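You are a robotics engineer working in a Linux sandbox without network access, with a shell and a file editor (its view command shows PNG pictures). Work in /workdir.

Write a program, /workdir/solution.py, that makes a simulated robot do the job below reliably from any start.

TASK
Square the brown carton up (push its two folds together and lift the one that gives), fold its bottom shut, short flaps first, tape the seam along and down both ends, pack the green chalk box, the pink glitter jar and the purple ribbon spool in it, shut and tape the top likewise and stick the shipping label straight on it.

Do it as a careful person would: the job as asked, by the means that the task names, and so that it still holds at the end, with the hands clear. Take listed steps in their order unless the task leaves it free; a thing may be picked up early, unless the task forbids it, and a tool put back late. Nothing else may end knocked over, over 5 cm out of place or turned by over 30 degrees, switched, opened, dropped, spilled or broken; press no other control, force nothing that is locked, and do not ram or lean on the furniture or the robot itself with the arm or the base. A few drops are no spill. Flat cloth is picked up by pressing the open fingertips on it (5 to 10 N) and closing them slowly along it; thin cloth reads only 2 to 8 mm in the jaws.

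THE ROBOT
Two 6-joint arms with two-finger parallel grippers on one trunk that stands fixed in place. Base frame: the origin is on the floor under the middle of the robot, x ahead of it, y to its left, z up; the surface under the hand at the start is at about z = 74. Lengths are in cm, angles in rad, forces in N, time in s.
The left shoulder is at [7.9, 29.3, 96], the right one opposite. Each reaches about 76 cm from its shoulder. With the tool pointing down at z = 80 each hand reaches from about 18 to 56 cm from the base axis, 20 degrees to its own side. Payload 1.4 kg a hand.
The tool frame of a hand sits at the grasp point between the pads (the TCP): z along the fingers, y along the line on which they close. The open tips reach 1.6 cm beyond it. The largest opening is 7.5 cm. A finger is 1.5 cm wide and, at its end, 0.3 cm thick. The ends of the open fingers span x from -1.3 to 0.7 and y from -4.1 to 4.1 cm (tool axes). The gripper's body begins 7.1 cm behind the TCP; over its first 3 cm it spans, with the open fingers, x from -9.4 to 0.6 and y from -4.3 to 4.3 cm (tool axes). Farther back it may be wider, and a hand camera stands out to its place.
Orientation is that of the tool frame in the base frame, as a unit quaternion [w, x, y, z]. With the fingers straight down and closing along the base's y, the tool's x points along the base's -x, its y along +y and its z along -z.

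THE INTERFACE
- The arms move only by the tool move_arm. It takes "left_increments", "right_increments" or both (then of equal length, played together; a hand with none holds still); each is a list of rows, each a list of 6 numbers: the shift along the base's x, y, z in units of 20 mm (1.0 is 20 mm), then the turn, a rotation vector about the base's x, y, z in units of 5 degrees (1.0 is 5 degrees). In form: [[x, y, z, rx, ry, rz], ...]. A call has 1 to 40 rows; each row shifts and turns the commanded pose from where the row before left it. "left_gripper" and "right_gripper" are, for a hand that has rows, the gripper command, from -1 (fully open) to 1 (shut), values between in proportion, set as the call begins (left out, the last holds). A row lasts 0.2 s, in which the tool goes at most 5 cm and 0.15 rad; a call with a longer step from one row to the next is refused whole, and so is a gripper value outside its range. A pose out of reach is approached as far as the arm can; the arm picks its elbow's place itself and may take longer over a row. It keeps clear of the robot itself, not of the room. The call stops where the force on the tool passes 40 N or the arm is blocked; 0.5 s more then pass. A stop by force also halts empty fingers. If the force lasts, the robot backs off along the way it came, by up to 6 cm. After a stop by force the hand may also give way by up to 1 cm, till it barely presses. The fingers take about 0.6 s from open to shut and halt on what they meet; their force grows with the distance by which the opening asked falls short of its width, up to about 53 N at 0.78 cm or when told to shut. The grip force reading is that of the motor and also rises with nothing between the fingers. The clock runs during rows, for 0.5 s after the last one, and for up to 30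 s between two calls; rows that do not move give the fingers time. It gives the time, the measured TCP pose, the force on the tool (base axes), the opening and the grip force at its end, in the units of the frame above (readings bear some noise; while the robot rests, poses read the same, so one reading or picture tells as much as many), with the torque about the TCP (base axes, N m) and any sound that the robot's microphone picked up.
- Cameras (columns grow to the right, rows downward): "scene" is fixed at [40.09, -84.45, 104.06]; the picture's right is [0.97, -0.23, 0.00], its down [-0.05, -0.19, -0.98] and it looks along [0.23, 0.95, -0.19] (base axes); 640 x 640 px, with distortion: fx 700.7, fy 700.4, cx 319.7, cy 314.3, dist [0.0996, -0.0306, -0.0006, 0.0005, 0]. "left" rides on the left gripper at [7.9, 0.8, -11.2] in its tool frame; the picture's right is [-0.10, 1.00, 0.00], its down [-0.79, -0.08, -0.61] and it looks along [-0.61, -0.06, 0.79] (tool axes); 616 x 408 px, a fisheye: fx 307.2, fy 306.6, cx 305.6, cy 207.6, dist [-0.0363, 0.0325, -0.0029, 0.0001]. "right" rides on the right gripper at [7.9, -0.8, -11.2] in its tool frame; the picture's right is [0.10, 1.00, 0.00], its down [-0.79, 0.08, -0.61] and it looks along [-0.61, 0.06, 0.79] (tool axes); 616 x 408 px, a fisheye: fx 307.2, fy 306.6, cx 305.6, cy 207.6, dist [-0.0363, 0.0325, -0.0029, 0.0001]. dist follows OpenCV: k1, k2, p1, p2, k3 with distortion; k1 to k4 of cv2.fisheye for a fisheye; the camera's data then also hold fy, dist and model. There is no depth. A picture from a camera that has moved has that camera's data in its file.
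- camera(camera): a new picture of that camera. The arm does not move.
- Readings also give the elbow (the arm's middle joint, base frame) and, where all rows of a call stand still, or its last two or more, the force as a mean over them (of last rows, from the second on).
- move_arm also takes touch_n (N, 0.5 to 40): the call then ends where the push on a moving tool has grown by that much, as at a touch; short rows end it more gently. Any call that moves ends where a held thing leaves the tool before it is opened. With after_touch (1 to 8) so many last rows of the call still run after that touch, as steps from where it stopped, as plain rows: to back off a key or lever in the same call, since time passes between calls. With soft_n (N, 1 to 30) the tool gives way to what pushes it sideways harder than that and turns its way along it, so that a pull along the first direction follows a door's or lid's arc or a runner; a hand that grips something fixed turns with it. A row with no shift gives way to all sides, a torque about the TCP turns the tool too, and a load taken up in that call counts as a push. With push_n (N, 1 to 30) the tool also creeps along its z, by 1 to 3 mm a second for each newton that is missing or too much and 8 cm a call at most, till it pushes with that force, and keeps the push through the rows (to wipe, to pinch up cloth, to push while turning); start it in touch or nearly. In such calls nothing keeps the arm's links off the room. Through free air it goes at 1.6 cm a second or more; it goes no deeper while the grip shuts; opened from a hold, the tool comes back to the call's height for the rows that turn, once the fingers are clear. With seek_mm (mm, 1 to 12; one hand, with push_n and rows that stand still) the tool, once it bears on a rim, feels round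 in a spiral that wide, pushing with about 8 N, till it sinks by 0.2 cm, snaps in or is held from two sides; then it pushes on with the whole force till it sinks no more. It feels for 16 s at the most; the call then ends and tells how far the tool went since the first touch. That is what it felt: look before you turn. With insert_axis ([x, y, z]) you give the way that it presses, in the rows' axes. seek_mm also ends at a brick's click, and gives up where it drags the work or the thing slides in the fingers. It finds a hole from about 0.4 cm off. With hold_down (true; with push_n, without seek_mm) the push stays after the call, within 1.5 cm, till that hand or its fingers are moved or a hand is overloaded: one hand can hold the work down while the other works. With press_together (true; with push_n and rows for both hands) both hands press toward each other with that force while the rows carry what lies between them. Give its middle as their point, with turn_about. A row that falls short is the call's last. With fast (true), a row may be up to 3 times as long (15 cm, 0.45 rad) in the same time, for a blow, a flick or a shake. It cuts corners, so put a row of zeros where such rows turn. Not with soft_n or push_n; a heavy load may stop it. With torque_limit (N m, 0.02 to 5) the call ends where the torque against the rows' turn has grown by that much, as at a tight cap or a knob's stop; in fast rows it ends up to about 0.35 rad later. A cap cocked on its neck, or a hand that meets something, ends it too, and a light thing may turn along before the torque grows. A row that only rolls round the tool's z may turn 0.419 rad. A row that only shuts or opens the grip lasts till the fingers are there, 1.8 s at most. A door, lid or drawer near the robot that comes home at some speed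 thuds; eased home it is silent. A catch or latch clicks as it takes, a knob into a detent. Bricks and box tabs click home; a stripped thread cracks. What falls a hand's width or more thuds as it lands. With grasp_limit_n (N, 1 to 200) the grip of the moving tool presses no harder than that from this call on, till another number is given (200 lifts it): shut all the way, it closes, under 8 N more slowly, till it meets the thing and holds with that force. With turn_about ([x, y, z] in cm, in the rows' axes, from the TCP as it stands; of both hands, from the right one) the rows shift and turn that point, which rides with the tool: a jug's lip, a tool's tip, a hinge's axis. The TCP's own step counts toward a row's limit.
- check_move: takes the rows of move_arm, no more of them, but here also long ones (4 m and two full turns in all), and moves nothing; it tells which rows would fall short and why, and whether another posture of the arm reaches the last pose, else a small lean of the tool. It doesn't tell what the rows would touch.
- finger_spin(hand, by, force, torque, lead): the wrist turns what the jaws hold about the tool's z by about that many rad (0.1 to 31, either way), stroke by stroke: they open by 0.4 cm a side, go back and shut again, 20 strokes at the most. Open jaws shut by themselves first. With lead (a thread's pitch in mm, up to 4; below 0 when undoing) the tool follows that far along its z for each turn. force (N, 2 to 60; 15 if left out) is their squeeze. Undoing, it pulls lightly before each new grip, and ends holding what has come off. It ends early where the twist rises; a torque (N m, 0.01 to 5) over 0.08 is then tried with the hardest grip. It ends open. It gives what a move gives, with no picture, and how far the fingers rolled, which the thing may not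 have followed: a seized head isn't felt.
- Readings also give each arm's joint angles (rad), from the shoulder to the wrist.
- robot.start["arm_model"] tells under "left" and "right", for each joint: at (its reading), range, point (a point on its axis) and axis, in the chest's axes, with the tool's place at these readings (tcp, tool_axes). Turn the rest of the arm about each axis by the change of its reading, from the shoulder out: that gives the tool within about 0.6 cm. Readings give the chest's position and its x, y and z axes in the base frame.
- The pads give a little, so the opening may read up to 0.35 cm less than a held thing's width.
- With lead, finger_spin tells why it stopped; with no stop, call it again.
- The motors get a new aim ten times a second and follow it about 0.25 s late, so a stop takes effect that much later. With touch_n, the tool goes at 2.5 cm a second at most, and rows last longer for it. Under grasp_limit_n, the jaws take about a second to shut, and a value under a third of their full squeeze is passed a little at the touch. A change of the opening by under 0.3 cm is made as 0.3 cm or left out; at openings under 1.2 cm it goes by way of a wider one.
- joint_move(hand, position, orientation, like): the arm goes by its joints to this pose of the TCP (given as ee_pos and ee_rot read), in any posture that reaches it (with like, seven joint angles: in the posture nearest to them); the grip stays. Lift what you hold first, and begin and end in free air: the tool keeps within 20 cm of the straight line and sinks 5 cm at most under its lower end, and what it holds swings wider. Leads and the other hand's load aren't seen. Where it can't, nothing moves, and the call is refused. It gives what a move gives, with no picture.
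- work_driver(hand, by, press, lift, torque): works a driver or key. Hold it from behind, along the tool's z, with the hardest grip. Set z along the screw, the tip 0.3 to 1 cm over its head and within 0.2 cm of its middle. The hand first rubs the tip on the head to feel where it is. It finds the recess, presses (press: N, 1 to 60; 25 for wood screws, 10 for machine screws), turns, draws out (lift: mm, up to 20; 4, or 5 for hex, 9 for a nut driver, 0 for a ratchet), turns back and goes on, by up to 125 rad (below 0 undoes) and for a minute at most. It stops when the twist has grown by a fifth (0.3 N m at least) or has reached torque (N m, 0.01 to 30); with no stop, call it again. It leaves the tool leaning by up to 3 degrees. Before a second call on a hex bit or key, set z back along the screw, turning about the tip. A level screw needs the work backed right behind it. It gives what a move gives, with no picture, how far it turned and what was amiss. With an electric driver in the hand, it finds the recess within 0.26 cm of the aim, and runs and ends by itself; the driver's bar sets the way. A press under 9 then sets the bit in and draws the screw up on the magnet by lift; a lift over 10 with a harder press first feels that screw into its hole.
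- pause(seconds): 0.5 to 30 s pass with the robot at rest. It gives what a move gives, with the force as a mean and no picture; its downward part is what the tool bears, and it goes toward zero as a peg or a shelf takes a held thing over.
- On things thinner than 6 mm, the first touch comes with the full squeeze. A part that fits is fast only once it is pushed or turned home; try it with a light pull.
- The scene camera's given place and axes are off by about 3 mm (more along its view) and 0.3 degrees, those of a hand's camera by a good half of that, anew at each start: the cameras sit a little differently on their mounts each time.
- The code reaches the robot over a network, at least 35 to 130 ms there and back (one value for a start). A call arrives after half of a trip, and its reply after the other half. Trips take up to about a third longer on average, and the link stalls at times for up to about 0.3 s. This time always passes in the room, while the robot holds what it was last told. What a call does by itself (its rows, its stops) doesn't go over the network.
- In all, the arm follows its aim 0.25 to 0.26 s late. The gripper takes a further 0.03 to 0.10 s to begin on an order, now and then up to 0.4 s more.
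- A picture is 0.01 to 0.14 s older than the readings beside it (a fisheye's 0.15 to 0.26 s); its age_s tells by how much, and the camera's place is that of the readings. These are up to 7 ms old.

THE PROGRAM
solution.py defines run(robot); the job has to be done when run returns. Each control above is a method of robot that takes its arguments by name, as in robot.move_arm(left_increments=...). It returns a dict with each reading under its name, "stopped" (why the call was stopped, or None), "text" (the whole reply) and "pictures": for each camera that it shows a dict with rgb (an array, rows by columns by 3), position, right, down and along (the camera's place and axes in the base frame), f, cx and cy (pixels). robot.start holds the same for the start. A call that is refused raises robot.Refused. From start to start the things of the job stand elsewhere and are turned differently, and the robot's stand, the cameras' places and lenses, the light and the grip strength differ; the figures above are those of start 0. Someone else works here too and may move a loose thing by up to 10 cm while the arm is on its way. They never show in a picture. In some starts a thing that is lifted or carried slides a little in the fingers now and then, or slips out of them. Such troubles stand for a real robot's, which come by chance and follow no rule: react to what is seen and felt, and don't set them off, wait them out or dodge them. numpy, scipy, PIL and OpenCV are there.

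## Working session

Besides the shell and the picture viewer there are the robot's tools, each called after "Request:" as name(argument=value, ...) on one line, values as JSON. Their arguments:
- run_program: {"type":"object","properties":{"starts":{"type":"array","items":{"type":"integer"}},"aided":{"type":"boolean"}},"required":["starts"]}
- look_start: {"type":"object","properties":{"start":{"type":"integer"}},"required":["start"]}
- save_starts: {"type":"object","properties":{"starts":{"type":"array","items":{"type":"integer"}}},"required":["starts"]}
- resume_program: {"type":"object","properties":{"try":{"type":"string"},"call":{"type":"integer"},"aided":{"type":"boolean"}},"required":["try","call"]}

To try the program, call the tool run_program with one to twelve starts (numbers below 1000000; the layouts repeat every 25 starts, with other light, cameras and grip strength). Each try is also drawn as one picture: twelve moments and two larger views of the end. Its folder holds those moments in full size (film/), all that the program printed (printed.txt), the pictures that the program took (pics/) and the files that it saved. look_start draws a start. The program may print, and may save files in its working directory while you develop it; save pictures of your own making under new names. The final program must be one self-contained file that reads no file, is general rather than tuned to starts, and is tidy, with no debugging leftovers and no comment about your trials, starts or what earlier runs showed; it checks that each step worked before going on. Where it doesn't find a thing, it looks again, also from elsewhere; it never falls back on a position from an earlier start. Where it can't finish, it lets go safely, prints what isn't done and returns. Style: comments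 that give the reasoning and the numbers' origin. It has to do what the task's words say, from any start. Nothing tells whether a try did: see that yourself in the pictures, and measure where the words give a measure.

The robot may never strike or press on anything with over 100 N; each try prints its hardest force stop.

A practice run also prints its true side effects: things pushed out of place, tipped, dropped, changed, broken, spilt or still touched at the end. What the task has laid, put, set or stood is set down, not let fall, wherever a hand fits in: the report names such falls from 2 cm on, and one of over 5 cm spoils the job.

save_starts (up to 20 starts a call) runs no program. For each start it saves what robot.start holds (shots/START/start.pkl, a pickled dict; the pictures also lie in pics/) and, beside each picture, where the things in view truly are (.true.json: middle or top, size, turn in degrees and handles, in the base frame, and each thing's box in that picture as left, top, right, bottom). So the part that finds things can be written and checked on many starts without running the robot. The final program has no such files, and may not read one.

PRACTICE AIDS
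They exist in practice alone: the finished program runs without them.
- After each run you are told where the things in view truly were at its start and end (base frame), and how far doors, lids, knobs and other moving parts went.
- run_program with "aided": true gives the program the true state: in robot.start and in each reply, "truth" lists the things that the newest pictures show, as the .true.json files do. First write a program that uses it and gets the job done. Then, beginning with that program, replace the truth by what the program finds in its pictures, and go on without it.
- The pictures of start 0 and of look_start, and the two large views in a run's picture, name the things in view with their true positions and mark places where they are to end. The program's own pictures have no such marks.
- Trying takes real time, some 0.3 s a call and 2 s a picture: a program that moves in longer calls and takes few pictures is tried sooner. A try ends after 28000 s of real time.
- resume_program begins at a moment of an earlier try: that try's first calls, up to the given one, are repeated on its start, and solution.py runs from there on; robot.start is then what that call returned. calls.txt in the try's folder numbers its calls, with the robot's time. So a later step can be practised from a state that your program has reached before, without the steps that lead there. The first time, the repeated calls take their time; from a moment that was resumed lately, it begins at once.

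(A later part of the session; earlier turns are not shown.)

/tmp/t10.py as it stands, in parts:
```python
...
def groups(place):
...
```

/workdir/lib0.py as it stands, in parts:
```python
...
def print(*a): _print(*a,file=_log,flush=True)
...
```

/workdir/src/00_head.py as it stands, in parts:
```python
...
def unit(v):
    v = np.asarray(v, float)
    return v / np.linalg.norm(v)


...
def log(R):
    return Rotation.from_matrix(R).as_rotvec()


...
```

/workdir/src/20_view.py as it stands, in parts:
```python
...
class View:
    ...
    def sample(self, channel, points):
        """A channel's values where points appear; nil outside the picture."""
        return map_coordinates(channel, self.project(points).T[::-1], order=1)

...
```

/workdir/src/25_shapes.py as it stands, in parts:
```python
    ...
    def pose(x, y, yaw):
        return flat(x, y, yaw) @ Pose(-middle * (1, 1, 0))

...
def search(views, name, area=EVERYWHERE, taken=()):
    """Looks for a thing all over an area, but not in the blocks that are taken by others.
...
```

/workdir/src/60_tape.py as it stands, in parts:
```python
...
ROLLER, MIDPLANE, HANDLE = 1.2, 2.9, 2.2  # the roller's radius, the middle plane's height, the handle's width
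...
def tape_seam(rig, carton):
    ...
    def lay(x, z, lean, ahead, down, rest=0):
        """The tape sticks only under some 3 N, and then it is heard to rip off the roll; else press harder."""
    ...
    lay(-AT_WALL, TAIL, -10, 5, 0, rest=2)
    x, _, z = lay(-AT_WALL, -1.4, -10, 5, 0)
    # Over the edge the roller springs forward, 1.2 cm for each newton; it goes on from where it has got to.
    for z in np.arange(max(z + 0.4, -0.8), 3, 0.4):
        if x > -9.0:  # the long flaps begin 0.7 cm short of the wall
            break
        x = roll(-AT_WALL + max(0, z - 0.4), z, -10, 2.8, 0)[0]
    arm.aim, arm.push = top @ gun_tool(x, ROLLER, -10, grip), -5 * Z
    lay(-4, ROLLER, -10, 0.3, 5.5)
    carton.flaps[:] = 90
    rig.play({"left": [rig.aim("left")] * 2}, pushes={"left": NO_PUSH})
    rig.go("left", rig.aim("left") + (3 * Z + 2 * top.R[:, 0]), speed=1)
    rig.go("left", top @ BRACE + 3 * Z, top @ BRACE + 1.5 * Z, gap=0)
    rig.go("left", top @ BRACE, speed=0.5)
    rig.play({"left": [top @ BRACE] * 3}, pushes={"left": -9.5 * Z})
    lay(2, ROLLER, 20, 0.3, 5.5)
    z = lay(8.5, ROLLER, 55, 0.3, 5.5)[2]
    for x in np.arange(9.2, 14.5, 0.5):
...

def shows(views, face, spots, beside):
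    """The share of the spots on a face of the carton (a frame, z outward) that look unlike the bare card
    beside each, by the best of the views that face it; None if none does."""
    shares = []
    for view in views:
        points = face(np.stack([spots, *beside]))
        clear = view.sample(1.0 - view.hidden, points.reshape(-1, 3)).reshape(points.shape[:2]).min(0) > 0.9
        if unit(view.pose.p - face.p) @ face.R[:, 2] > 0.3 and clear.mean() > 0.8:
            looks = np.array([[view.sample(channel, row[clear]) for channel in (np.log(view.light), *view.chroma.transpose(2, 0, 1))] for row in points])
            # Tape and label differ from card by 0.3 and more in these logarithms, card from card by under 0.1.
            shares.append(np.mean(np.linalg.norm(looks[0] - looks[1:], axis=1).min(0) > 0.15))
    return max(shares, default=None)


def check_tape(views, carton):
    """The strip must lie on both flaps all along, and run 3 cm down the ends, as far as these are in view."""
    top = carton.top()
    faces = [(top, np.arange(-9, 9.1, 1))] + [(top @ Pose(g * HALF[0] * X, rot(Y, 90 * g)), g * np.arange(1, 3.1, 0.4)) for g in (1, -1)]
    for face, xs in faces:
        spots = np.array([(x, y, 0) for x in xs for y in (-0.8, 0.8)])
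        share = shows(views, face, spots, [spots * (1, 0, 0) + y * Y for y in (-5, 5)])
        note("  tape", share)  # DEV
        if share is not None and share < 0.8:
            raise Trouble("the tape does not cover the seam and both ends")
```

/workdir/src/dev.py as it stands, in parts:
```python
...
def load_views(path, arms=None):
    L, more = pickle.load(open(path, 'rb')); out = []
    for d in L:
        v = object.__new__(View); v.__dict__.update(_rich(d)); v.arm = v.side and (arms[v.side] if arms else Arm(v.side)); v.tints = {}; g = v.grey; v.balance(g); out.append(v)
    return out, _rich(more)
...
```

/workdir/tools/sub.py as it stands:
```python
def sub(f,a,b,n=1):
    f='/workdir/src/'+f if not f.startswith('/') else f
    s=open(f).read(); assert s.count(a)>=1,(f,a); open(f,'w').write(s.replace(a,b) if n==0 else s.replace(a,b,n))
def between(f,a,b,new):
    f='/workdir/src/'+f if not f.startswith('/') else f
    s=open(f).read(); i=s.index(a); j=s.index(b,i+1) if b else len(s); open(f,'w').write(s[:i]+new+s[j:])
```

View /workdir/view/a.png

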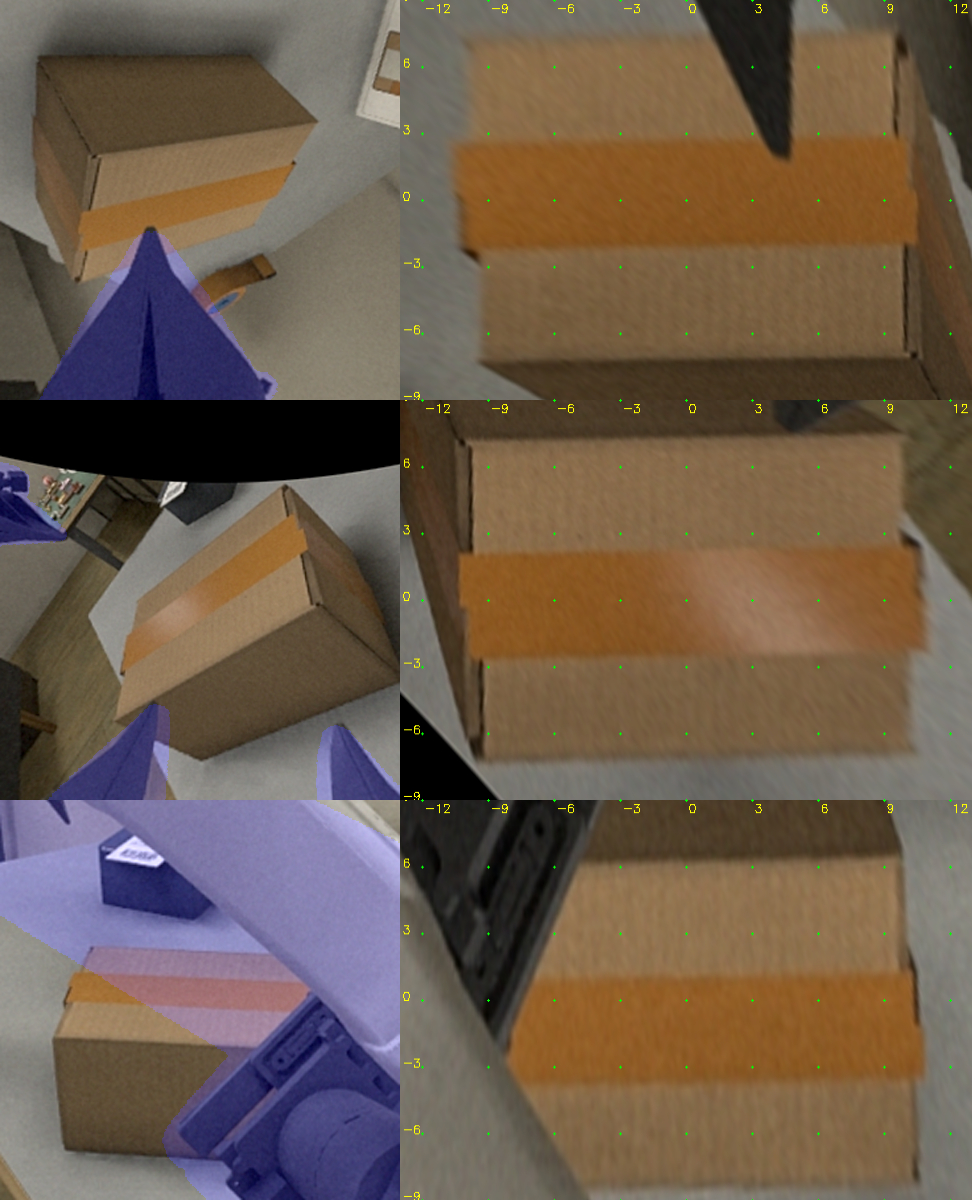

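```bash
cd /workdir; python3 - <<'E'
exec(open('/workdir/tools/sub.py').read())
between('60_tape.py','def shows(','def check_tape(','''def shows(views, face, spots, beside):
    """The share of the spots on a face of the carton (a frame, z outward) that look unlike the bare card
    beside each in any view, as glare may hide that in one. None if most of them are out of sight."""
    points = face(np.stack([spots, *beside]))
    seen, unlike = np.zeros((2, len(spots)), bool)
    for view in views:
        if unit(view.pose.p - face.p) @ face.R[:, 2] > 0.3:
            clear, *looks = (view.sample(channel, points.reshape(-1, 3)).reshape(points.shape[:2])
                             for channel in (1.0 - view.hidden, np.log(view.light), *view.chroma.transpose(2, 0, 1)))
            looks, clear = np.stack(looks, 2), clear.min(0) > 0.9
            seen |= clear
            # Tape and label differ from card by 0.3 and more in these logarithms, card from card by under 0.1.
            unlike |= clear & (np.linalg.norm(looks[0] - looks[1:], axis=2).min(0) > 0.15)
    return unlike[seen].mean() if seen.mean() > 0.6 else None


''')
sub('60_tape.py','share < 0.8:','share < 0.7:')
sub('60_tape.py','''    lay(-4, ROLLER, -10, 0.3, 5.5)
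''','''    lay(x + 0.4, ROLLER, -10, 0.3, 5.5, rest=2)  # the tape tears if it is drawn over 4 cm without sticking
    lay(max(-4, x + 2), ROLLER, -10, 0.3, 5.5)
''')
E
cat > /tmp/t.py <<'E'
exec(open('/workdir/tools/dev.py').read())
for f in sorted(glob.glob('/workdir/runs/095*/tape?.pkl')):
    views,more=load_views(f); print(f[-22:],end=' '); note=lambda *a: print(a[1],end=' ')
    try: check_tape(views,more['carton'])
    except Trouble as e: print(e)
    print()
E
python3 /tmp/t.py; cat src/75_label.py
```

```text
095_start100/tape0.pkl 1.0 1.0 None 
095_start101/tape0.pkl 1.0 1.0 None 
095_start101/tape1.pkl 0.8947368421052632 None None 
095_start114/tape0.pkl 1.0 1.0 None 
095_start114/tape1.pkl 1.0 1.0 None 
095_start115/tape0.pkl 1.0 1.0 None 
095_start115/tape1.pkl 1.0 1.0 None 
095_start118/tape0.pkl 1.0 1.0 None 
095_start118/tape1.pkl 1.0 1.0 None 
095_start120/tape0.pkl 1.0 1.0 None 
095_start120/tape1.pkl 1.0 1.0 None 
095_start121/tape0.pkl 1.0 1.0 None 
095_start121/tape1.pkl 1.0 1.0 None 
095_start123/tape0.pkl 1.0 1.0 None 
095_start123/tape1.pkl 1.0 1.0 None 
095_start124/tape0.pkl 1.0 1.0 None 
095_start124/tape1.pkl 1.0 1.0 None 


# ---------------------------------------------------------------- the label

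LABEL_Y = 3.4  # beside the seam, as on the leaflet
PINCH, DROOP = 3.2, 25  # from the label's middle to where it is held, and the degrees by which it then hangs down


def label_grip(slant):
    """The left hand, in the frame of the point where it pinches the label flat, slant degrees off the label's length."""
    return tip_at(np.zeros(3), rot(Y, 15) @ rot(Z, slant) @ axes(X, y=Z))


def pinched(x, y, z):
    """That point over the carton, the label hanging toward the right end."""
    return Pose((x, y, z), rot(Z, 180))


def thumb(x, z):
    return tip_at(vec(x, LABEL_Y, z), aslant(150, 30), EDGE)


def label_at(views, carton, pinch, droop):
    """How far the label is from where it should be, if it is meant to reach out from the frame pinch and to
    droop so many degrees: a pose in that frame, or None if it is not there. In the arms' shadow it is as
    grey as the table, so only that part of it counts which is seen against the carton."""
    def model(x, y, yaw):
        return [((pinch @ Pose((x, y, 0), rot(Z, yaw) @ rot(Y, droop)))(LABEL * (1, 1, 0) + PINCH * X), "paper")]

    for view in views:
        outline = cv2.convexHull(view.project(carton.middle()(cuboid(0.4 - HALF, HALF - 0.4))).astype(np.int32))
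        within = cv2.fillConvexPoly(np.zeros_like(view.hidden), outline, 1) > view.hidden
        view.tints["paper"] = within * np.clip(3 - 16 * np.linalg.norm(view.chroma, axis=2), -1, 1).astype(np.float32)
    (x, y, yaw), quality = fit(patches_of(views, pinch(PINCH * X), 9), model, [np.zeros(3)], vec(1, 1, 8))
    note("  label seen", x, y, yaw, quality)  # DEV
    return Pose((x, y, 0), rot(Z, yaw)) if quality > 0.6 and np.hypot(x, y) < 4 else None


def take_label(rig):
    """Pinches the end that stands out over the feeder's peeling edge, and draws the label off."""
    def way(slant):
        tool = feeder @ Pose((-PINCH, 0, 7.5)) @ label_grip(slant)
        return [tool + -5 * tool.R[:, 2], tool] + [tool + feeder.R @ by for by in (vec(-4, 0, 1.5), vec(-9, 0, 5.5))]

    park(rig, "right")
    feeder = find(rig, "feeder", "left")
    slant = max((0, 15, -15, 30, -30, 45, -45), key=lambda slant: min(0.8, ease(rig, "left", way(slant), 2.5, parts_of("feeder"))))
    before, around, *off = way(slant)
    travel(rig, "left", before, gap=2.5)
    rig.settle("left")
    rig.go("left", around, speed=0.8, rest=2)
    rig.grip("left", 0)
    st(rig, f'label {slant}', 'left'); showlabel(rig, rig.things["feeder"])  # DEV
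    arm = rig.arms["left"]
    arm.holds = "label", label_grip(slant)
    arm.held = placed(label_grip(slant).inv(), np.array([(2.5, 0, -1, 3.5), (5.5, 0, -3, 3.5)]))
    rig.go("left", *off, speed=0.5)


def dab(rig, top, x):
    """Presses the label down with the right hand's fingertips: wiping would drag the carton along."""
    travel(rig, "right", top @ thumb(x, 3), gap=3.0)
    rig.go("right", top @ thumb(x, 0), speed=0.6)
    rig.play({"right": [top @ thumb(x, 0)] * 3}, pushes={"right": -6 * Z}, rest=2)


def end_dab(rig):
    rig.play({"right": [rig.aim("right")] * 2}, pushes={"right": NO_PUSH})
    rig.shift("right", 3 * Z, speed=0.7)


def lay_label(rig, carton):
    """Lays the label's hanging end on the carton, pins it with the right hand and lets go of the other end."""
    top, arm = carton.top(), rig.arms["left"]
    grip = arm.holds[1]

    def at(x, z):
        return top @ pinched(x, LABEL_Y - 0.3, z)

    travel(rig, "left", at(2.8, 7) @ grip)
    rig.settle("left")
    confirm(rig, carton)
    views = islice(outlooks(rig, "right", top(vec(-1, LABEL_Y, 4)), (26, 33), (20, 40), ["carton"]), 3)
    off = next(filter(None, (label_at([view], carton, at(2.8, 7), DROOP) for view in views)), None)
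    showlabel(rig, top)  # DEV
    if not off:
        arm.empty()
        raise Trouble("the label is not in the fingers")
    if not alike(off, Pose(), 0.8, 3):  # more than the measure's own error
        grip = off.inv() @ grip
        rig.go("left", at(2.8, 7) @ grip, speed=0.5)
    confirm(rig, carton)
    rig.go("left", at(2.8, 3.5) @ grip, at(3.1, 1.2) @ grip, speed=0.45, rest=2)
    showlabel(rig, top)  # DEV
    arm.empty()
    carton.labelled = True
    dab(rig, top, -3.5)
    rig.grip("left", 1.5)
    rig.go("left", at(8, 2) @ grip, speed=0.5)
    rig.go("left", at(11, 8) @ grip)
    end_dab(rig)
    park(rig, "left")


def press_label(rig, carton):
    for x in (0, 3.5):
        dab(rig, carton.top(), x)
        end_dab(rig)
    showlabel(rig, carton.top())  # DEV
    views = see_carton(rig, carton)
    off = label_at(views, carton, carton.top() @ pinched(PINCH, LABEL_Y, 0), 0)
    if not off:
        carton.labelled = False
        raise Trouble("the label is not on the carton")
    if not alike(off, Pose(), 3, 7):
        print("The label sticks, but not straight.")
```

```bash
cd /workdir; cat src/50_flaps.py; sed -n '/===== 8/,/===== 9/p' runs/095_start123/log.txt | cut -c1-220; sed -n '/===== 1 /,/===== 2/p' runs/095_start123/log.txt | cut -c1-200
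```

```text
# ---------------------------------------------------------------- flaps
# Tool poses are in the carton's lid frame.

OVERBEND = 138  # a crease that is held there for some seconds springs back to about level


def straddle(side, angle):
    """The jaws' opening on a short flap. The left hand leans away from it, so that a flap that lags
    would jam between its fingers unless they are well apart; later they must clear the other hand."""
    return 3.5 if side == "right" else np.interp(angle, (55, 105), (5.0, 3.0))


def short_flap_tool(side, angle):
    """The tool on a short flap at that angle, 5.4 cm from its crease, and the way it pushes. The
    fingers straddle the flap and one pad pushes: on anything slipperier the tube slides askew."""
    inward = -SIDES[side] * X
    along, normal = inward * sind(angle) + Z * cosd(angle), inward * cosd(angle) - Z * sind(angle)
    point = -10.17 * inward - 0.4 * Z + 5.4 * along - 0.2 * normal
    if side == "right":
        R = aslant(95, np.interp(angle, (0, 60, 90, 150), (33, 25, 25, 22)))
    else:  # it has to lean toward its shoulder, so it rolls to keep its flank off the wall
        R = aslant(0, np.interp(angle, (0, 45, 105, 150), (40, 36, 34, 25))) @ rot(Z, np.interp(angle, (45, 120), (90, 20)))
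    return tip_at(point, R, vec(0.2, -straddle(side, angle) / 2, 1.6)), normal


def fold_short(rig, carton):
    """Both hands fold both short flaps at once, so that their pushes on the light carton cancel."""
    lid, first = carton.lid(), dict(zip(("left", "right"), np.clip(carton.flaps[:2] - 8, 0, 80)))

    def angle(side, stage):  # a flap that is partly folded already has less far to go
        return np.interp(stage, (0, OVERBEND), (first[side], OVERBEND))

    def at(side, stage, out=0.0, up=0.0):
        return lid @ (short_flap_tool(side, angle(side, stage))[0] + vec(SIDES[side] * out, 0, up))

    def gaps(stage):
        return {side: straddle(side, angle(side, stage)) for side in SIDES}

    # The fingers come down wide open, some 3 cm to either side of the flaps' edges.
    for side in SIDES:
        travel(rig, side, eased(rig, side, at(side, 0, 2, 4)), gap=6.0)
    rig.settle(*SIDES, within=0.3)
    confirm(rig, carton)
    rig.play({side: rig.line(side, at(side, 0, 2), speed=0.8) for side in SIDES})
    st(rig, 'astride')  # DEV
    if max(rig.lag(side)[2] for side in SIDES) > 1.0:
        raise Trouble("a finger has landed on a flap")
    rig.play({side: rig.line(side, at(side, 0), speed=0.4) for side in SIDES}, gaps(0))
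    now, forces = 0, dict.fromkeys(SIDES, 3.0)
    for goal in (9, 22, 35, 45, 58, 75, 105, OVERBEND):
        normals = {side: lid.R @ short_flap_tool(side, angle(side, goal))[1] for side in SIDES}
        for _ in range(3):
            stages = np.linspace(now, goal, max(3, int((goal - now) / 5)) + 1)[1:]
            rig.play({side: [at(side, stage) for stage in stages] for side in SIDES}, gaps(goal),
                     {side: forces[side] * normals[side] for side in SIDES})
            # A hand that lags pushes harder: the arm yields 1 cm to 1.2 N across the fingers.
            now, behind = goal, {side: -rig.lag(side) @ normals[side] for side in SIDES}
            for side in SIDES:
                forces[side] = np.clip(forces[side] + np.clip(1.2 * behind[side], -1.5, 2), 1, 8.5)
            showbox(rig, f'{goal} behind {f1(behind.values())} F {f1(forces.values())}')  # DEV
            if max(behind.values()) < 0.9:
                break
        if max(behind.values()) > 1.6:
            break  # a flap has caught; the next look shows what is left to do
    else:
        carton.flaps[:2] = 90
        rig.robot.pause(seconds=8)
    back = np.linspace(now - 8, 85 if now == OVERBEND else 0, 7)
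    rig.play({side: [at(side, stage) for stage in back] for side in SIDES}, pushes=dict.fromkeys(SIDES, NO_PUSH))
    rig.play({side: rig.line(side, eased(rig, side, rig.aim(side) + (3 * Z - 5 * rig.aim(side).R[:, 2]))) for side in SIDES})


def long_flap_tool(g, angle, back=0.0):
    """The left hand pinching the left upper corner of a long flap (g = 1: the near one)."""
    along = -g * Y * sind(angle) + Z * cosd(angle)
    fingers = -X * cosd(17) - along * sind(17)
    return Pose(vec(9.0, 7.15 * g, 0) + 5.4 * along - back * fingers, axes(fingers, x=-along))


def crease_long(rig, carton, g):
    """Rolls a long flap in; it springs back to 40 degrees. A pinch turns it by torque alone,
    where a push from the side would slide the light carton away."""
    k = 2 if g > 0 else 3
    lid, first = carton.lid() @ Pose((7.3 * g * sind(carton.shear), 0, 0)), np.clip(carton.flaps[k], -10, 20)

    def through(*angles):
        return {"left": [lid @ long_flap_tool(g, angle) for angle in np.linspace(*angles)]}

    park(rig, "right")
    travel(rig, "left", lid @ long_flap_tool(g, first, 5), gap=5.0)
    confirm(rig, carton)
    rig.go("left", lid @ long_flap_tool(g, first), speed=1.0)
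    rig.grip("left", 0)
    st(rig, 'shut', 'left')  # DEV
    rig.play(through(first, first, 2), pushes={"left": -3.8 * Z})
    rig.play(through(first, 76, 20), rest=12)
    showbox(rig)  # DEV
    carton.flaps[k] = 40
    rig.play(through(72, 46, 7), pushes={"left": NO_PUSH})
    rig.grip("left", 3.0)
    rig.go("left", lid @ long_flap_tool(g, 46, 5), speed=1.2)


EDGE = vec(0.5, 0, 1.6)  # the fingertips' straight edge, which touches when the hand leans its way

HOLD = 11.5  # N; the creases yield to about 10, and at 14 the robot takes the arm for blocked


def holding_tool(z, lean):
    return tip_at(vec(6.5, 0, z), aslant(0, lean + max(0, z - 2)), EDGE)


def hold_shut(rig, carton):
    """Presses both creased long flaps down with the left hand's fingers, one on each."""
    lid = carton.lid()
    # The steeper the hand, the less its soft wrist bends.
    lean = next((lean for lean in range(28, 36, 2) if all(rig.margin("left", lid @ holding_tool(z, lean)) > 0.1 for z in (2, 7.5))), 36)
    travel(rig, "left", lid @ holding_tool(7.5, lean), gap=7.5)
    confirm(rig, carton)
    rig.go("left", lid @ holding_tool(3.5, lean), speed=0.7)
    rig.go("left", lid @ holding_tool(2, lean), speed=0.4, gap=4.0, push=-4 * Z)
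    # The fingers now stay as they are: closing, they would drag one flap over the other.
    rig.go("left", lid @ holding_tool(0.2, lean), speed=0.25, push=-HOLD * Z, rest=3)
    st(rig, f'down {lean}', 'left'); showbox(rig)  # DEV
    if (rig.where("left")(EDGE) - lid.p)[2] > 1.6:
        raise Trouble("the long flaps do not go down")
===== 8 fold its top
  confirm [-0.7  0.4  1.3] 0.95 0.93
  #492 SEE 49.4 -14.2 135.7 S sh -3 (0 0 5 0) q 0.95 | err 0.1 -0.0 -0.1 1 wall 87.5 B 90,90,90,- T 0,0,1,0
  confirm [-1.2  0.4 -2. ] 0.94 0.86
#496 astride l tip 41.7 -7.1 90.9 lag 0.0 0.1 -0.1 (0 0 0) F (0 1 2) g 6.05
#496 astride r tip 57.0 -21.4 89.5 lag 0.0 0.2 -0.1 (0 0 0) F (2 0 2) g 5.97
  #498 9 behind -0.1 -0.2 F 2.9 2.8 box 49.2 -14.1 79.2 yaw 136 z (0 0 10) wall 87.5 B 90,90,90,- T 8,10,1,0
  #499 22 behind 0.3 0.6 F 3.2 3.5 box 49.2 -14.1 79.2 yaw 136 z (0 0 10) wall 87.5 B 90,90,90,- T 17,14,1,0
  #500 35 behind 0.7 1.2 F 4.0 4.9 box 49.2 -14.1 79.2 yaw 136 z (0 0 10) wall 87.5 B 90,90,90,- T 18,19,1,0
  #501 35 behind 0.6 0.4 F 4.7 5.3 box 49.1 -14.1 79.2 yaw 136 z (0 0 10) wall 87.5 B 90,90,90,- T 19,30,1,0
  #502 45 behind 0.1 -0.3 F 4.9 5.0 box 49.1 -14.1 79.2 yaw 136 z (0 0 10) wall 87.5 B 90,90,90,- T 37,49,1,0
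  #503 58 behind -0.3 -0.6 F 4.6 4.3 box 49.1 -14.1 79.2 yaw 136 z (0 0 10) wall 87.5 B 90,90,90,- T 57,66,1,0
  #504 75 behind 0.2 -0.3 F 4.8 3.9 box 49.3 -14.4 79.2 yaw 137 z (0 0 10) wall 87.5 B 90,90,90,- T 69,81,1,-1
  #505 105 behind -0.8 -0.5 F 3.9 3.3 box 49.5 -14.5 79.2 yaw 136 z (0 0 10) wall 87.5 B 90,90,90,- T 127,111,1,-1
  #506 138 behind 1.8 -0.4 F 5.9 2.9 box 49.5 -14.5 79.2 yaw 136 z (0 0 10) wall 87.5 B 90,90,90,- T 127,141,1,-1
  ERR 507 left [0.002, 0.068, 0.044, 0.162] fold_short
  #507 138 behind 1.8 -0.4 F 7.9 2.3 box 49.5 -14.5 79.2 yaw 136 z (0 0 10) wall 87.5 B 90,90,90,- T 127,142,1,-1
  STOP 508 stopped in row 3 (left hand): the arm was blocked (hand on something outside); the commanded pose is now the measured one
TROUBLE stopped in row 3 (left hand): the arm was blocked (hand on something outside); the commanded pose is now the measured one ['fold_short:rig.play({side: [at(side, stage) for sta']
  catch up 522 left False [-1.3  1.1 -1. ] [-1.4  3.8 -0.9]
  #529 SEE 49.9 -14.8 135.4 S sh -4 (0 65 0 0) q 0.90 | err 0.1 0.0 -0.1 1 wall 87.5 B -,-,90,90 T 73,86,-1,-1
  confirm [-1.3  0.4 -1.1] 0.91 0.82
#534 astride l tip 42.4 -7.7 91.2 lag 0.2 -0.0 0.2 (0 0 0) F (0 1 2) g 5.97
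#534 astride r tip 54.2 -18.9 87.0 lag -0.0 0.0 -0.3 (0 0 0) F (1 0 1) g 6.05
  #536 9 behind -0.8 -1.6 F 2.0 1.5 box 49.8 -14.7 79.2 yaw 136 z (0 0 10) wall 87.5 B -,-,90,90 T 73,86,-1,-1
  #537 22 behind -0.4 -1.5 F 1.5 1.0 box 49.8 -14.7 79.2 yaw 136 z (0 0 10) wall 87.5 B -,-,90,90 T 73,87,-1,-1
  #538 35 behind -0.2 -1.2 F 1.2 1.0 box 49.8 -14.7 79.2 yaw 136 z (0 0 10) wall 87.5 B -,-,90,90 T 73,91,-1,-1
  #539 45 behind -0.2 -0.8 F 1.0 1.0 box 49.8 -14.7 79.2 yaw 136 z (0 0 10) wall 87.5 B -,-,90,90 T 73,93,-1,-1
  #540 58 behind -0.3 -0.4 F 1.0 1.0 box 49.8 -14.7 79.2 yaw 136 z (0 0 10) wall 87.5 B -,-,90,90 T 73,96,-1,-1
  #541 75 behind 0.0 -0.3 F 1.0 1.0 box 49.9 -14.8 79.2 yaw 137 z (0 0 10) wall 87.5 B -,-,90,90 T 73,105,-1,-2
  #542 105 behind 0.7 -0.1 F 1.9 1.0 box 49.9 -14.8 79.2 yaw 137 z (0 0 10) wall 87.5 B -,-,90,90 T 102,120,-1,-2
  #543 138 behind 1.7 -0.0 F 3.9 1.0 box 49.9 -14.8 79.2 yaw 137 z (0 0 10) wall 87.5 B -,-,90,90 T 127,139,-1,-2
  #544 138 behind 1.7 -0.0 F 5.9 1.0 box 49.9 -14.8 79.2 yaw 137 z (0 0 10) wall 87.5 B -,-,90,90 T 127,139,-1,-2
  ERR 545 left [-0.001, 0.058, 0.061, 0.16] fold_short
  #545 138 behind 1.8 -0.0 F 7.9 1.0 box 49.9 -14.8 79.2 yaw 137 z (0 0 10) wall 87.5 B -,-,90,90 T 127,139,-1,-2
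  #552 SEE 48.2 -19.9 116.6 S sh -5 (50 75 0 0) q 0.81 | err -0.2 0.1 -0.1 1 wall 87.5 B -,90,90,- T 75,85,-1,-1
  confirm [-1.4  0.5 -0.5] 0.89 0.78
  #565 SEE 49.9 -15.3 136.7 S sh -3 (50 75 0 0) q 0.91 | err 0.2 0.1 -0.1 -0 wall 87.5 B -,90,90,- T 75,85,-1,1
  STOP 566 row 8 (row 8: the arm would meet the other arm; short by 0.5 cm and 0.017 rad)
  STOP 568 row 9 (row 9: the arm would meet the other arm; short by 0.8 cm and 0.035 rad)
  STOP 570 row 9 (row 9: the arm would meet the other arm; short by 0.5 cm and 0.017 rad)
TROUBLE an arm would meet the robot ['fold_short:travel(rig, side, eased(rig, side, at(si', 'travel:raise Trouble("an arm would meet the rob']
  catch up 573 left False [ 0.4 -0.3  0.2] [ 1.1  0.3 -0.1]
  #580 SEE 49.7 -15.1 135.7 S sh -6 (50 75 0 0) q 0.90 | err -0.1 0.0 -0.1 1 wall 87.5 B -,-,90,- T 75,85,-1,1
  confirm [-1.2  0.5 -1.2] 0.93 0.84
#585 astride l tip 44.6 -10.6 89.4 lag -0.1 -0.0 -0.2 (0 0 0) F (2 -2 2) g 5.97
#585 astride r tip 53.8 -18.8 86.4 lag 0.1 0.0 -0.0 (0 0 0) F (4 0 2) g 5.97
  #587 9 behind -0.8 -1.2 F 2.1 1.5 box 49.7 -15.2 79.2 yaw 137 z (0 0 10) wall 87.5 B -,-,90,- T 75,86,-1,1
  #588 22 behind -0.7 -0.7 F 1.3 1.0 box 49.7 -15.2 79.2 yaw 137 z (0 0 10) wall 87.5 B -,-,90,- T 75,87,-1,1
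  #589 35 behind -0.5 -0.5 F 1.0 1.0 box 50.0 -15.5 79.2 yaw 138 z (0 0 10) wall 87.5 B -,-,90,- T 75,91,-1,1
  #590 45 behind -0.3 -0.3 F 1.0 1.0 box 50.2 -15.7 79.2 yaw 140 z (0 0 10) wall 87.5 B -,-,90,- T 75,93,-1,1
  #591 58 behind 0.1 -0.1 F 1.1 1.0 box 50.4 -15.9 79.2 yaw 141 z (0 0 10) wall 87.5 B -,-,90,- T 78,97,-1,1
  #592 75 behind 0.1 -0.1 F 1.2 1.0 box 50.4 -15.9 79.2 yaw 141 z (0 0 10) wall 87.5 B -,-,90,- T 98,104,-1,1
  #593 105 behind 0.9 -0.2 F 2.4 1.0 box 50.4 -15.9 79.2 yaw 141 z (0 0 10) wall 87.5 B -,-,90,- T 115,117,-1,1
  #594 105 behind 0.8 -0.2 F 3.4 1.0 box 50.4 -15.9 79.2 yaw 141 z (0 0 10) wall 87.5 B -,-,90,- T 118,118,-1,1
  #595 138 behind 1.1 -0.0 F 4.7 1.0 box 50.4 -15.9 79.2 yaw 141 z (0 0 10) wall 87.5 B -,-,90,- T 145,130,-1,1
  ERR 596 left [-0.005, 0.045, 0.037, 0.126] fold_short
  #596 138 behind 1.1 -0.0 F 6.0 1.0 box 50.4 -15.9 79.2 yaw 141 z (0 0 10) wall 87.5 B -,-,90,- T 145,130,-1,1
  ERR 597 left [-0.004, 0.054, 0.048, 0.157] fold_short
  #597 138 behind 1.2 -0.0 F 7.4 1.0 box 50.4 -15.9 79.2 yaw 141 z (0 0 10) wall 87.5 B -,-,90,- T 145,130,-1,1
  #605 SEE 50.5 -15.9 141.6 S sh -2 (90 90 0 0) q 0.92 | err 0.2 0.1 -0.1 -1 wall 87.5 B -,90,90,- T 88,86,-1,1
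  confirm [-1.1  0.3 -1.8] 0.93 0.86
  #618 SEE 49.6 -15.1 136.4 S sh -3 (90 90 0 0) q 0.91 | err 0.2 0.1 -0.1 -0 wall 87.5 B -,90,90,- T 88,85,-1,1
  confirm [-0.8 -0.3 -2.1] 0.94 0.81
TROUBLE the carton has been moved ['crease_long:confirm(rig, carton)', 'confirm:raise Trouble("the carton has been moved']
  #628 SEE 49.2 -14.8 135.6 S sh -7 (90 90 0 0) q 0.90 | err -0.4 0.0 -0.0 1 wall 87.5 B -,-,90,90 T 88,85,-1,1
  confirm [-0.6 -0.5 -0.2] 0.94 0.83
#633 shut l tip 48.1 -3.8 88.9 lag -0.1 -0.0 -0.5 (0 0 0) F (-1 2 0) g 0.27
  #635  box 49.2 -15.1 79.3 yaw 136 z (0 0 10) wall 87.5 B -,-,90,90 T 89,88,76,1
  #643 SEE 49.1 -15.2 134.1 S sh -5 (90 90 0 40) q 0.91 | err 0.0 0.1 -0.0 1 wall 87.5 B -,-,90,90 T 88,86,41,1
  confirm [-1.2  0.2 -1. ] 0.94 0.84
#648 shut l tip 39.1 -15.3 89.2 lag -0.1 -0.0 -0.2 (0 0 0) F (-2 2 1) g 0.27
  #650  box 49.1 -15.7 79.3 yaw 133 z (0 0 10) wall 88.2 B -,-,90,90 T 88,89,41,75
  #658 SEE 49.4 -15.7 133.4 S sh -1 (90 90 40 45) q 0.91 | err 0.2 0.1 -0.1 -0 wall 88.2 B -,-,90,- T 88,88,41,40
CKPT 9 658 1305.9
===== 9 tape its top
===== 1 make room
  place to fold and tape [ 46.5 -13.  137. ] 1.2
  place to fold and tape [ 50.  -14.5 137. ] 1.2
  place to pack [38. -2. 60.] 1.04
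  stand 26 90 left [135, 1]
  place to square the carton [ 45.1 -19.3  86.3] 1.04
  hover 41 chalk box [-0.4 -0.3  0.2] 0.8
      err -0.3 0.5 yaw 0.1
  hover 47 chalk box [-0.  -0.1  0.2] 0.86
      err -0.3 0.5 yaw 0.3
#49 chalk box l tip 37.8 14.5 74.8 lag 0.0 0.1 0.0 (0 0 0) F (-2 0 1) g 5.16
    chalk box in box 32.2 0.6 -6.4 tilt 0 in hand -1.8 -0.5 0.6
  moves chalk box left [36.  12.9 38.3] [34. 32. 60.] 3
  hover 60 ribbon spool [0.2 0.5 0. ] 0.49
      err 0.3 0.0 
  hover 66 ribbon spool [-0.4  0.6  0. ] 0.48
      err 0.9 -0.3 
#68 ribbon spool l tip 57.4 1.5 74.4 lag -0.0 0.1 -0.4 (0 0 0) F (0 0 1) g 4.1
    ribbon spool in box 20.3 1.0 16.3 tilt 1 in hand -1.9 -0.1 1.6
TROUBLE missed the ribbon spool ['clear_item:grip = take_item(rig, side, name, MOVING', 'take_item:raise Trouble(f"missed the {name}")']
  place to fold and tape [ 46.5 -13.  137. ] 1.2
  place to fold and tape [ 50.  -14.5 137. ] 1.2
  place to pack [38. -2. 60.] 1.12
  stand 26 90 left [135, 1]
  place to square the carton [ 45.1 -19.3  86.3] 1.04
  hover 75 ribbon spool [ 0. -1.  0.] 0.5
      err 0.4 0.0 
  hover 81 ribbon spool [-0.4  0.4  0. ] 0.52
      err 0.8 -0.2 
#83 ribbon spool l tip 56.9 0.9 74.4 lag -0.1 0.1 -0.5 (0 0 0) F (2 -1 0) g 4.35
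    ribbon spool in box 20.0 0.9 16.2 tilt 0 in hand -1.7 0.0 1.5
TROUBLE missed the ribbon spool ['clear_item:grip = take_item(rig, side, name, MOVING', 'take_item:raise Trouble(f"missed the {name}")']
  place to fold and tape [ 46.5 -13.  137. ] 1.2
  place to fold and tape [ 50.  -14.5 137. ] 1.2
  place to pack [38. -2. 60.] 1.12
  stand 26 90 left [135, 1]
  place to square the carton [ 45.1 -19.3  86.3] 1.04
  hover 90 ribbon spool [ 0.4 -0.7  0. ] 0.54
      err 0.3 -0.1 
  hover 96 ribbon spool [-0.1  0.9  0. ] 0.47
      err 1.0 0.1 
#98 ribbon spool l tip 57.1 0.8 74.1 lag -0.2 -0.2 -0.7 (0 0 0) F (-1 1 0) g 4.67
    ribbon spool in box 19.8 0.9 15.9 tilt 0 in hand -1.7 -0.1 1.2
  moves ribbon spool left [57.3  1.1  0. ] [42. 28.  0.] 3
  place to lay the gun [ 64.5 -50.8  36. ] 1.1
  place to lay the gun aside [ 59. -69.  12.] 1.01
  sees gun [ 67.5 -47.4  30.7] 0.75 2
  hover 113 gun [0.2 0.4 2.2] 0.78
      err -0.7 -0.1 yaw 0.8
  hover 119 gun [ 0.  0. -0.] 0.0
      err -0.7 -0.2 yaw 0.8
  sees gun [ 67.4 -47.6  31. ] 0.72 2
  hover 126 gun [0.4 0.6 1.8] 0.79
      err -0.7 -0.1 yaw 0.8
  hover 132 gun [ 0.  0. -0.] 0.0
      err -0.7 -0.2 yaw 0.8
  sees gun [ 67.5 -47.8  29.8] 0.73 2
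  hover 139 gun [0.6 1.1 3.4] 0.79
      err -0.8 0.1 yaw 1.2
  hover 145 gun [0.5 0.2 0.6] 0.76
      err -1.3 0.0 yaw 1.8
#147 gun r tip 48.4 -55.1 75.0 lag 0.0 -0.0 0.0 (0 0 0) F (-3 2 1) g 2.19
    gun centre off -1.3 0.2 -0.0 yaw 33.0 tilt 1
    gun centre off -1.6 0.1 -0.2 yaw 12.0 tilt 1
      err -1.7 -0.2 yaw 1.0
      err -1.7 -0.2 yaw 1.0
  sees gun [ 58.  -69.6  11.1] 0.71 2
CKPT 2 160 345.6
===== 2 square the carton
```

```bash
cd /workdir; python3 - <<'E'
import glob,re,numpy as np,collections
S=collections.defaultdict(list)
for f in sorted(glob.glob('runs/09[35]_*/log.txt')):
    L=open(f).read().split('\n'); H=[]
    for i,l in enumerate(L):
        m=re.match(r'  hover (\d+) (chalk box|glitter jar|ribbon spool|gun) (\[.*\]|None) (\S+)',l)
        if m:
            e=re.match(r'\s+err (\S+) (\S+)',L[i+1]); H.append((float(m[4]),float(e[1]),float(e[2])) if e else None)
        m=re.match(r'#(\d+) (chalk box|glitter jar|ribbon spool|gun) (\w) tip (\S+) (\S+) .* g (\S+)',l)
        if m:
            if len(H)>=2 and H[-1] and H[-2]:
                ih=re.search(r'in hand (\S+) (\S+) (\S+)',L[i+1]) or re.search(r'off (\S+) (\S+) (\S+)',L[i+1])
                S[m[2]].append((*H[-2],*H[-1],float(m[4]),float(m[6]),*(map(float,ih.groups()) if ih else [np.nan]*3)))
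            H=[]
np.set_printoptions(precision=2,suppress=True,linewidth=160)
for k,v in S.items():
    v=np.array(v); print(k,len(v),'\n mean',np.nanmean(v,0),'\n std ',np.nanstd(v,0))
    if 'spool' in k or 'jar' in k: print(v[np.argsort(v[:,6])][-8:])
E
grep -h "138 behind" runs/09[35]*/log.txt | awk '{print $4,$5,$7,$8,$(NF-2),$NF}' | sort -n | tail -25 | tr '\n' ';'
```

```text
chalk box 38 
 mean [ 0.77 -0.    0.03  0.84 -0.14  0.04 37.16  5.31 -2.05 -0.03  0.86] 
 std  [0.06 0.41 0.39 0.05 0.42 0.42 4.85 0.27 0.45 0.41 0.43]
ribbon spool 41 
 mean [ 0.64 -0.2   0.    0.58 -0.14  0.11 43.44  5.24 -0.21 -0.08  1.35] 
 std  [0.05 0.31 0.39 0.05 0.44 0.41 7.71 0.48 0.59 0.36 0.22]
[[ 0.63 -0.2   0.    0.56 -0.3   0.1  50.    5.71 -0.3  -0.3   1.4 ]
 [ 0.63 -0.3  -0.    0.57 -0.3   0.   50.2   5.02  0.    0.1   1.4 ]
 [ 0.5   0.4   0.    0.52  0.8  -0.2  56.9   4.35 -1.7   0.    1.5 ]
 [ 0.54  0.3  -0.1   0.47  1.    0.1  57.1   4.67 -1.7  -0.1   1.2 ]
 [ 0.66 -0.1   0.6   0.43  0.1   0.4  57.2   5.04 -0.4  -0.5   0.8 ]
 [ 0.49  0.3   0.    0.48  0.9  -0.3  57.4   4.1  -1.9  -0.1   1.6 ]
 [ 0.51  0.3  -0.    0.52  0.7  -0.1  57.8   4.83 -1.1  -0.1   1.5 ]
 [ 0.63 -0.3   0.1   0.51 -0.    0.2  58.1   4.8  -0.9   0.3   0.9 ]]
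gun 65 
 mean [ 0.71 -0.01  0.05  0.71 -0.29  0.2  44.24  2.18 -0.93 -0.04  0.14] 
 std  [0.05 1.   0.35 0.06 1.13 0.44 7.1  0.01 0.81 0.39 0.36]
glitter jar 30 
 mean [ 0.52 -0.03  0.05  0.51  0.04  0.   40.65  4.75 -0.49 -0.03  1.71] 
 std  [0.08 0.91 0.49 0.08 0.75 0.57 8.77 0.48 0.45 0.58 0.23]
[[ 0.44  0.1   0.3   0.46  0.1   0.2  49.6   4.49 -0.3  -0.2   1.7 ]
 [ 0.59  0.4   0.3   0.56  0.5   0.3  49.7   5.48 -0.9  -0.    2.  ]
 [ 0.53  0.8   0.6   0.59  0.8   0.6  49.8   4.48 -1.   -0.5   2.  ]
 [ 0.58 -0.2   0.1   0.53 -0.2   0.1  51.8   5.48 -0.2  -0.3   1.9 ]
 [ 0.57 -0.2   0.1   0.52 -0.1   0.2  52.    4.51 -0.3  -0.4   1.6 ]
 [ 0.49  0.4  -0.6   0.48  0.6  -0.7  52.3   4.49 -0.8   0.7   1.7 ]
 [ 0.43  0.5  -0.3   0.46  0.5  -0.1  56.6   4.47 -0.6   0.3   1.7 ]
 [ 0.5  -0.    0.9   0.53  0.2   1.1  60.6   4.47 -0.1  -1.    0.9 ]]
0.3 -0.4 4.5 3.1 90,90,90,- 148,144,0,-1;0.4 -0.6 4.8 3.1 147,144,-2,-6 0,0,1,0;0.4 -0.6 4.9 3.4 90,90,90,90 147,145,0,-1;0.4 -0.6 5.0 2.7 90,90,90,- 147,142,0,-2;0.4 -0.8 4.3 3.8 146,148,-1,-5 0,0,1,0;0.4 -0.8 4.4 2.7 147,145,-1,-4 0,0,1,0;0.6 -0.6 4.5 3.0 146,142,-2,-5 0,0,1,0;0.6 -0.7 8.4 1.5 150,148,-1,-6 0,0,2,0;0.6 -1.1 4.7 2.6 146,149,-2,-6 0,0,1,-;0.6 -1.1 5.3 3.2 147,148,-1,0 0,0,1,0;0.7 -0.9 5.5 3.7 147,143,-1,-2 0,0,2,0;0.8 -0.7 5.5 2.7 146,140,-2,-5 -1,0,1,-;0.8 0.7 5.5 2.3 147,129,-2,-6 0,0,-1,-;0.9 -0.9 7.7 2.3 148,146,-2,-6 0,0,2,0;0.9 -0.9 8.5 3.1 148,143,-1,-4 0,0,3,-1;1.0 -0.9 6.6 3.4 147,145,-2,-6 0,0,2,0;1.0 -0.9 8.5 4.1 148,142,-1,-4 0,0,3,-1;1.1 -0.0 4.7 1.0 -,-,90,- 145,130,-1,1;1.1 -0.0 6.0 1.0 -,-,90,- 145,130,-1,1;1.2 -0.0 7.4 1.0 -,-,90,- 145,130,-1,1;1.7 -0.0 3.9 1.0 -,-,90,90 127,139,-1,-2;1.7 -0.0 5.9 1.0 -,-,90,90 127,139,-1,-2;1.8 -0.0 7.9 1.0 -,-,90,90 127,139,-1,-2;1.8 -0.4 5.9 2.9 90,90,90,- 127,141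,1,-1;1.8 -0.4 7.9 2.3 90,90,90,- 127,142,1,-1;
```

```bash
cd /workdir; grep -B7 -A3 "gun has slid" runs/095_start121/log.txt | cut -c1-170; for r in 095_start121 093_start122; do sed -n '/===== 10/,/===== 11/p' runs/$r/log.txt | cut -c1-170; done; grep -h "  confirm" runs/09[35]*/log.txt | tr -d '[]' | awk '{d=sqrt($2*$2+$3*$3); if ($5-$6>0.08 || d>1.5) print}' | sort -k5 | tr '\n' ';'
```

```text
  hover 263 gun [ 0.4 -0.2 -1.2] 0.72
      err 1.2 0.5 yaw 0.1
  hover 269 gun [-0.2 -0.1 -0.5] 0.7
      err 1.0 0.5 yaw -0.4
#271 gun r tip 39.2 -69.9 74.4 lag -0.1 -0.1 -0.5 (0 0 0) F (4 -4 0) g 2.18
    gun centre off -1.0 0.3 -1.4 yaw 10.0 tilt 11
  grip [ -0.2   0.    0.8 -11.2] 84 0.35
TROUBLE the gun has slid in the fingers ['tape_seam:grip = measure_grip(rig)', 'measure_grip:raise Trouble("the gun has slid in the f']
    gun centre off -1.0 0.3 0.4 yaw 11.0 tilt 1
      err 1.0 0.7 yaw 1.6
      err 1.0 0.7 yaw 1.6
===== 10 stick the label on
  sees feeder [63.4  3.8 26.6] 0.81 2
#622 label -45 l tip 60.6 2.6 81.5 lag 0.0 0.2 0.0 (0 0 0) F (-4 2 2) g 0.02
  #622 label 0.4 -0.3 8.0 yaw -0.6 1 [81.5, 82.4]
  confirm [ 3.2 -3.  -9.9] 0.97 0.76
TROUBLE the carton has been moved ['lay_label:confirm(rig, carton)', 'confirm:raise Trouble("the carton has been moved']
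  #634 SEE 52.6 -16.1 126.0 S sh -2 (90 90 90 90) q 0.96 | err -0.0 0.2 -0.1 1 wall 89.7 B -,-,-,90 T -,90,90,90
  confirm [ 1.1 -1.7  0.7] 0.96 0.9
  label seen 0.45 0.13 -0.07 0.95
  #641 label -0.3 3.5 6.1 yaw 0.03 26 [88.7, 92.6]
  confirm [ 1.  -1.6  0.6] 0.96 0.9
  #643 label -0.1 3.7 1.1 yaw -0.97 15 [84.5, 86.9]
  #662 label 0.2 3.6 -0.1 yaw -0.97 0 [84.5, 84.5]
  #667 SEE 52.8 -16.4 126.9 S sh 0 (90 90 90 90) q 0.81 | err 0.4 0.1 -0.1 -0 wall 89.7 B -,-,90,90 T 90,90,90,90
  label seen -0.56 -0.08 -1.56 0.9
CKPT 11 667 1298.6
===== 11 put the gun back
===== 10 stick the label on
  sees feeder [61.7  4.7 17. ] 0.8 2
#628 label -45 l tip 58.7 3.7 81.7 lag 0.0 -0.1 0.2 (0 0 0) F (-4 2 2) g 0.02
  #628 label 0.2 0.4 8.0 yaw 0.01 0 [81.5, 82.4]
  #637 label 0.2 3.2 5.4 yaw 1.01 25 [88.0, 92.0]
  confirm [-1.2 -0.9  6.8] 0.93 0.7
TROUBLE the carton has been moved ['stick_label:confirm(rig, carton)', 'confirm:raise Trouble("the carton has been moved']
  #645 SEE 47.6 -14.3 146.0 S sh -1 (90 90 90 90) q 0.96 | err 0.3 -0.0 -0.1 -0 wall 88.4 B -,-,-,90 T 90,90,90,90
  #653 label -0.0 3.1 5.6 yaw 0.03 25 [88.3, 92.2]
  #655 label -0.1 3.3 1.1 yaw 0.03 15 [84.5, 86.9]
  #674 label 0.4 3.4 -0.1 yaw 0.03 0 [84.5, 84.5]
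  #679 SEE 47.6 -14.4 145.0 S sh -3 (90 90 90 90) q 0.81 | err 0.2 -0.1 -0.1 1 wall 88.4 B -,-,-,- T 90,90,90,90
CKPT 11 679 1334.3
===== 11 put the gun back
  confirm -1.2  0.2 -1.  0.94 0.84;  confirm 0.9 1.3 1.  0.94 0.87;  confirm -1.6  0.3  1.  0.94 0.88;  confirm  1.  -1.5 -1.  0.95 0.89;  confirm -0.9 -1.3 -1.  0.97 0.9;  confirm -0.9 -1.3  0.  0.97 0.91;  confirm -0.9 -1.4  0.  0.98 0.9;  confirm  1.7  6.3 44.3 0.75 0.68;  confirm -2.7  3.6  9.9 0.77 0.67;  confirm  1.1 -1.5 -1.5 0.77 0.73;  confirm -0.8  2.2  3.4 0.78 0.74;  confirm -1.7  2.2  4.8 0.82 0.77;  confirm -1.4  0.5 -0.5 0.89 0.78;  confirm -1.  -1.4  0.4 0.9 0.81;  confirm -1.3  0.4 -1.1 0.91 0.82;  confirm -1.2  0.2 -2.6 0.92 0.82;  confirm -1.2 -0.9  6.8 0.93 0.7;  confirm -1.2  0.5 -1.2 0.93 0.84;  confirm -0.8 -0.3 -2.1 0.94 0.81;  confirm -0.6 -0.5 -0.2 0.94 0.83;  confirm  1.  -1.7 -2.6 0.94 0.88;  confirm  1.1 -1.9 -0.1 0.94 0.88;  confirm  1.  -1.8  0.3 0.94 0.89;  confirm -1.1 -0.  -0.4 0.95 0.85;  confirm  1.  -1.9  0.2 0.95 0.89;  confirm -0.9 -0.3 -0.7 0.96 0.86;  confirm -1.  -1.3  0.6 0.96 0.88;  confirm  1.1 -1.8 -0.3 0.96 0.89;  confirm -1.1 -1.3 -0.3 0.96 0.89;  confirm  0.8 -1.6  0.4 0.96 0.9;  confirm  0.9 -1.5 -0.4 0.96 0.9;  confirm  1.  -1.6  0.6 0.96 0.9;  confirm  1.1 -1.7  0.7 0.96 0.9;  confirm  1.  -2.   1.6 0.96 0.91;  confirm  1.  -2.1  1.5 0.96 0.91;  confirm  1.  -2.1  1.5 0.96 0.91;  confirm -1.  -1.3  0.2 0.96 0.91;  confirm  3.2 -3.  -9.9 0.97 0.76;  confirm  0.9 -1.8 -0.1 0.97 0.89;  confirm -0.9 -1.3 -0.5 0.97 0.89;  confirm  0.8 -1.6 -0.2 0.97 0.9;  confirm -1.1 -1.2 -0.3 0.97 0.9;  confirm  0.9 -1.9  0.4 0.97 0.91;  confirm  0.9 -2.   0.5 0.97 0.91;  confirm  0.9 -2.   0.9 0.97 0.91;  confirm -1.  -1.2 -0.4 0.97 0.91;  confirm -1.  -1.3 -0.4 0.97 0.91;  confirm  0.9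 -1.7  0.1 0.97 0.92;  confirm  1.  -2.3  0.9 0.97 0.92;  confirm  0.8 -1.8  0.4 0.97 0.93;  confirm -1.1 -1.2 -1.5 0.98 0.9;
```

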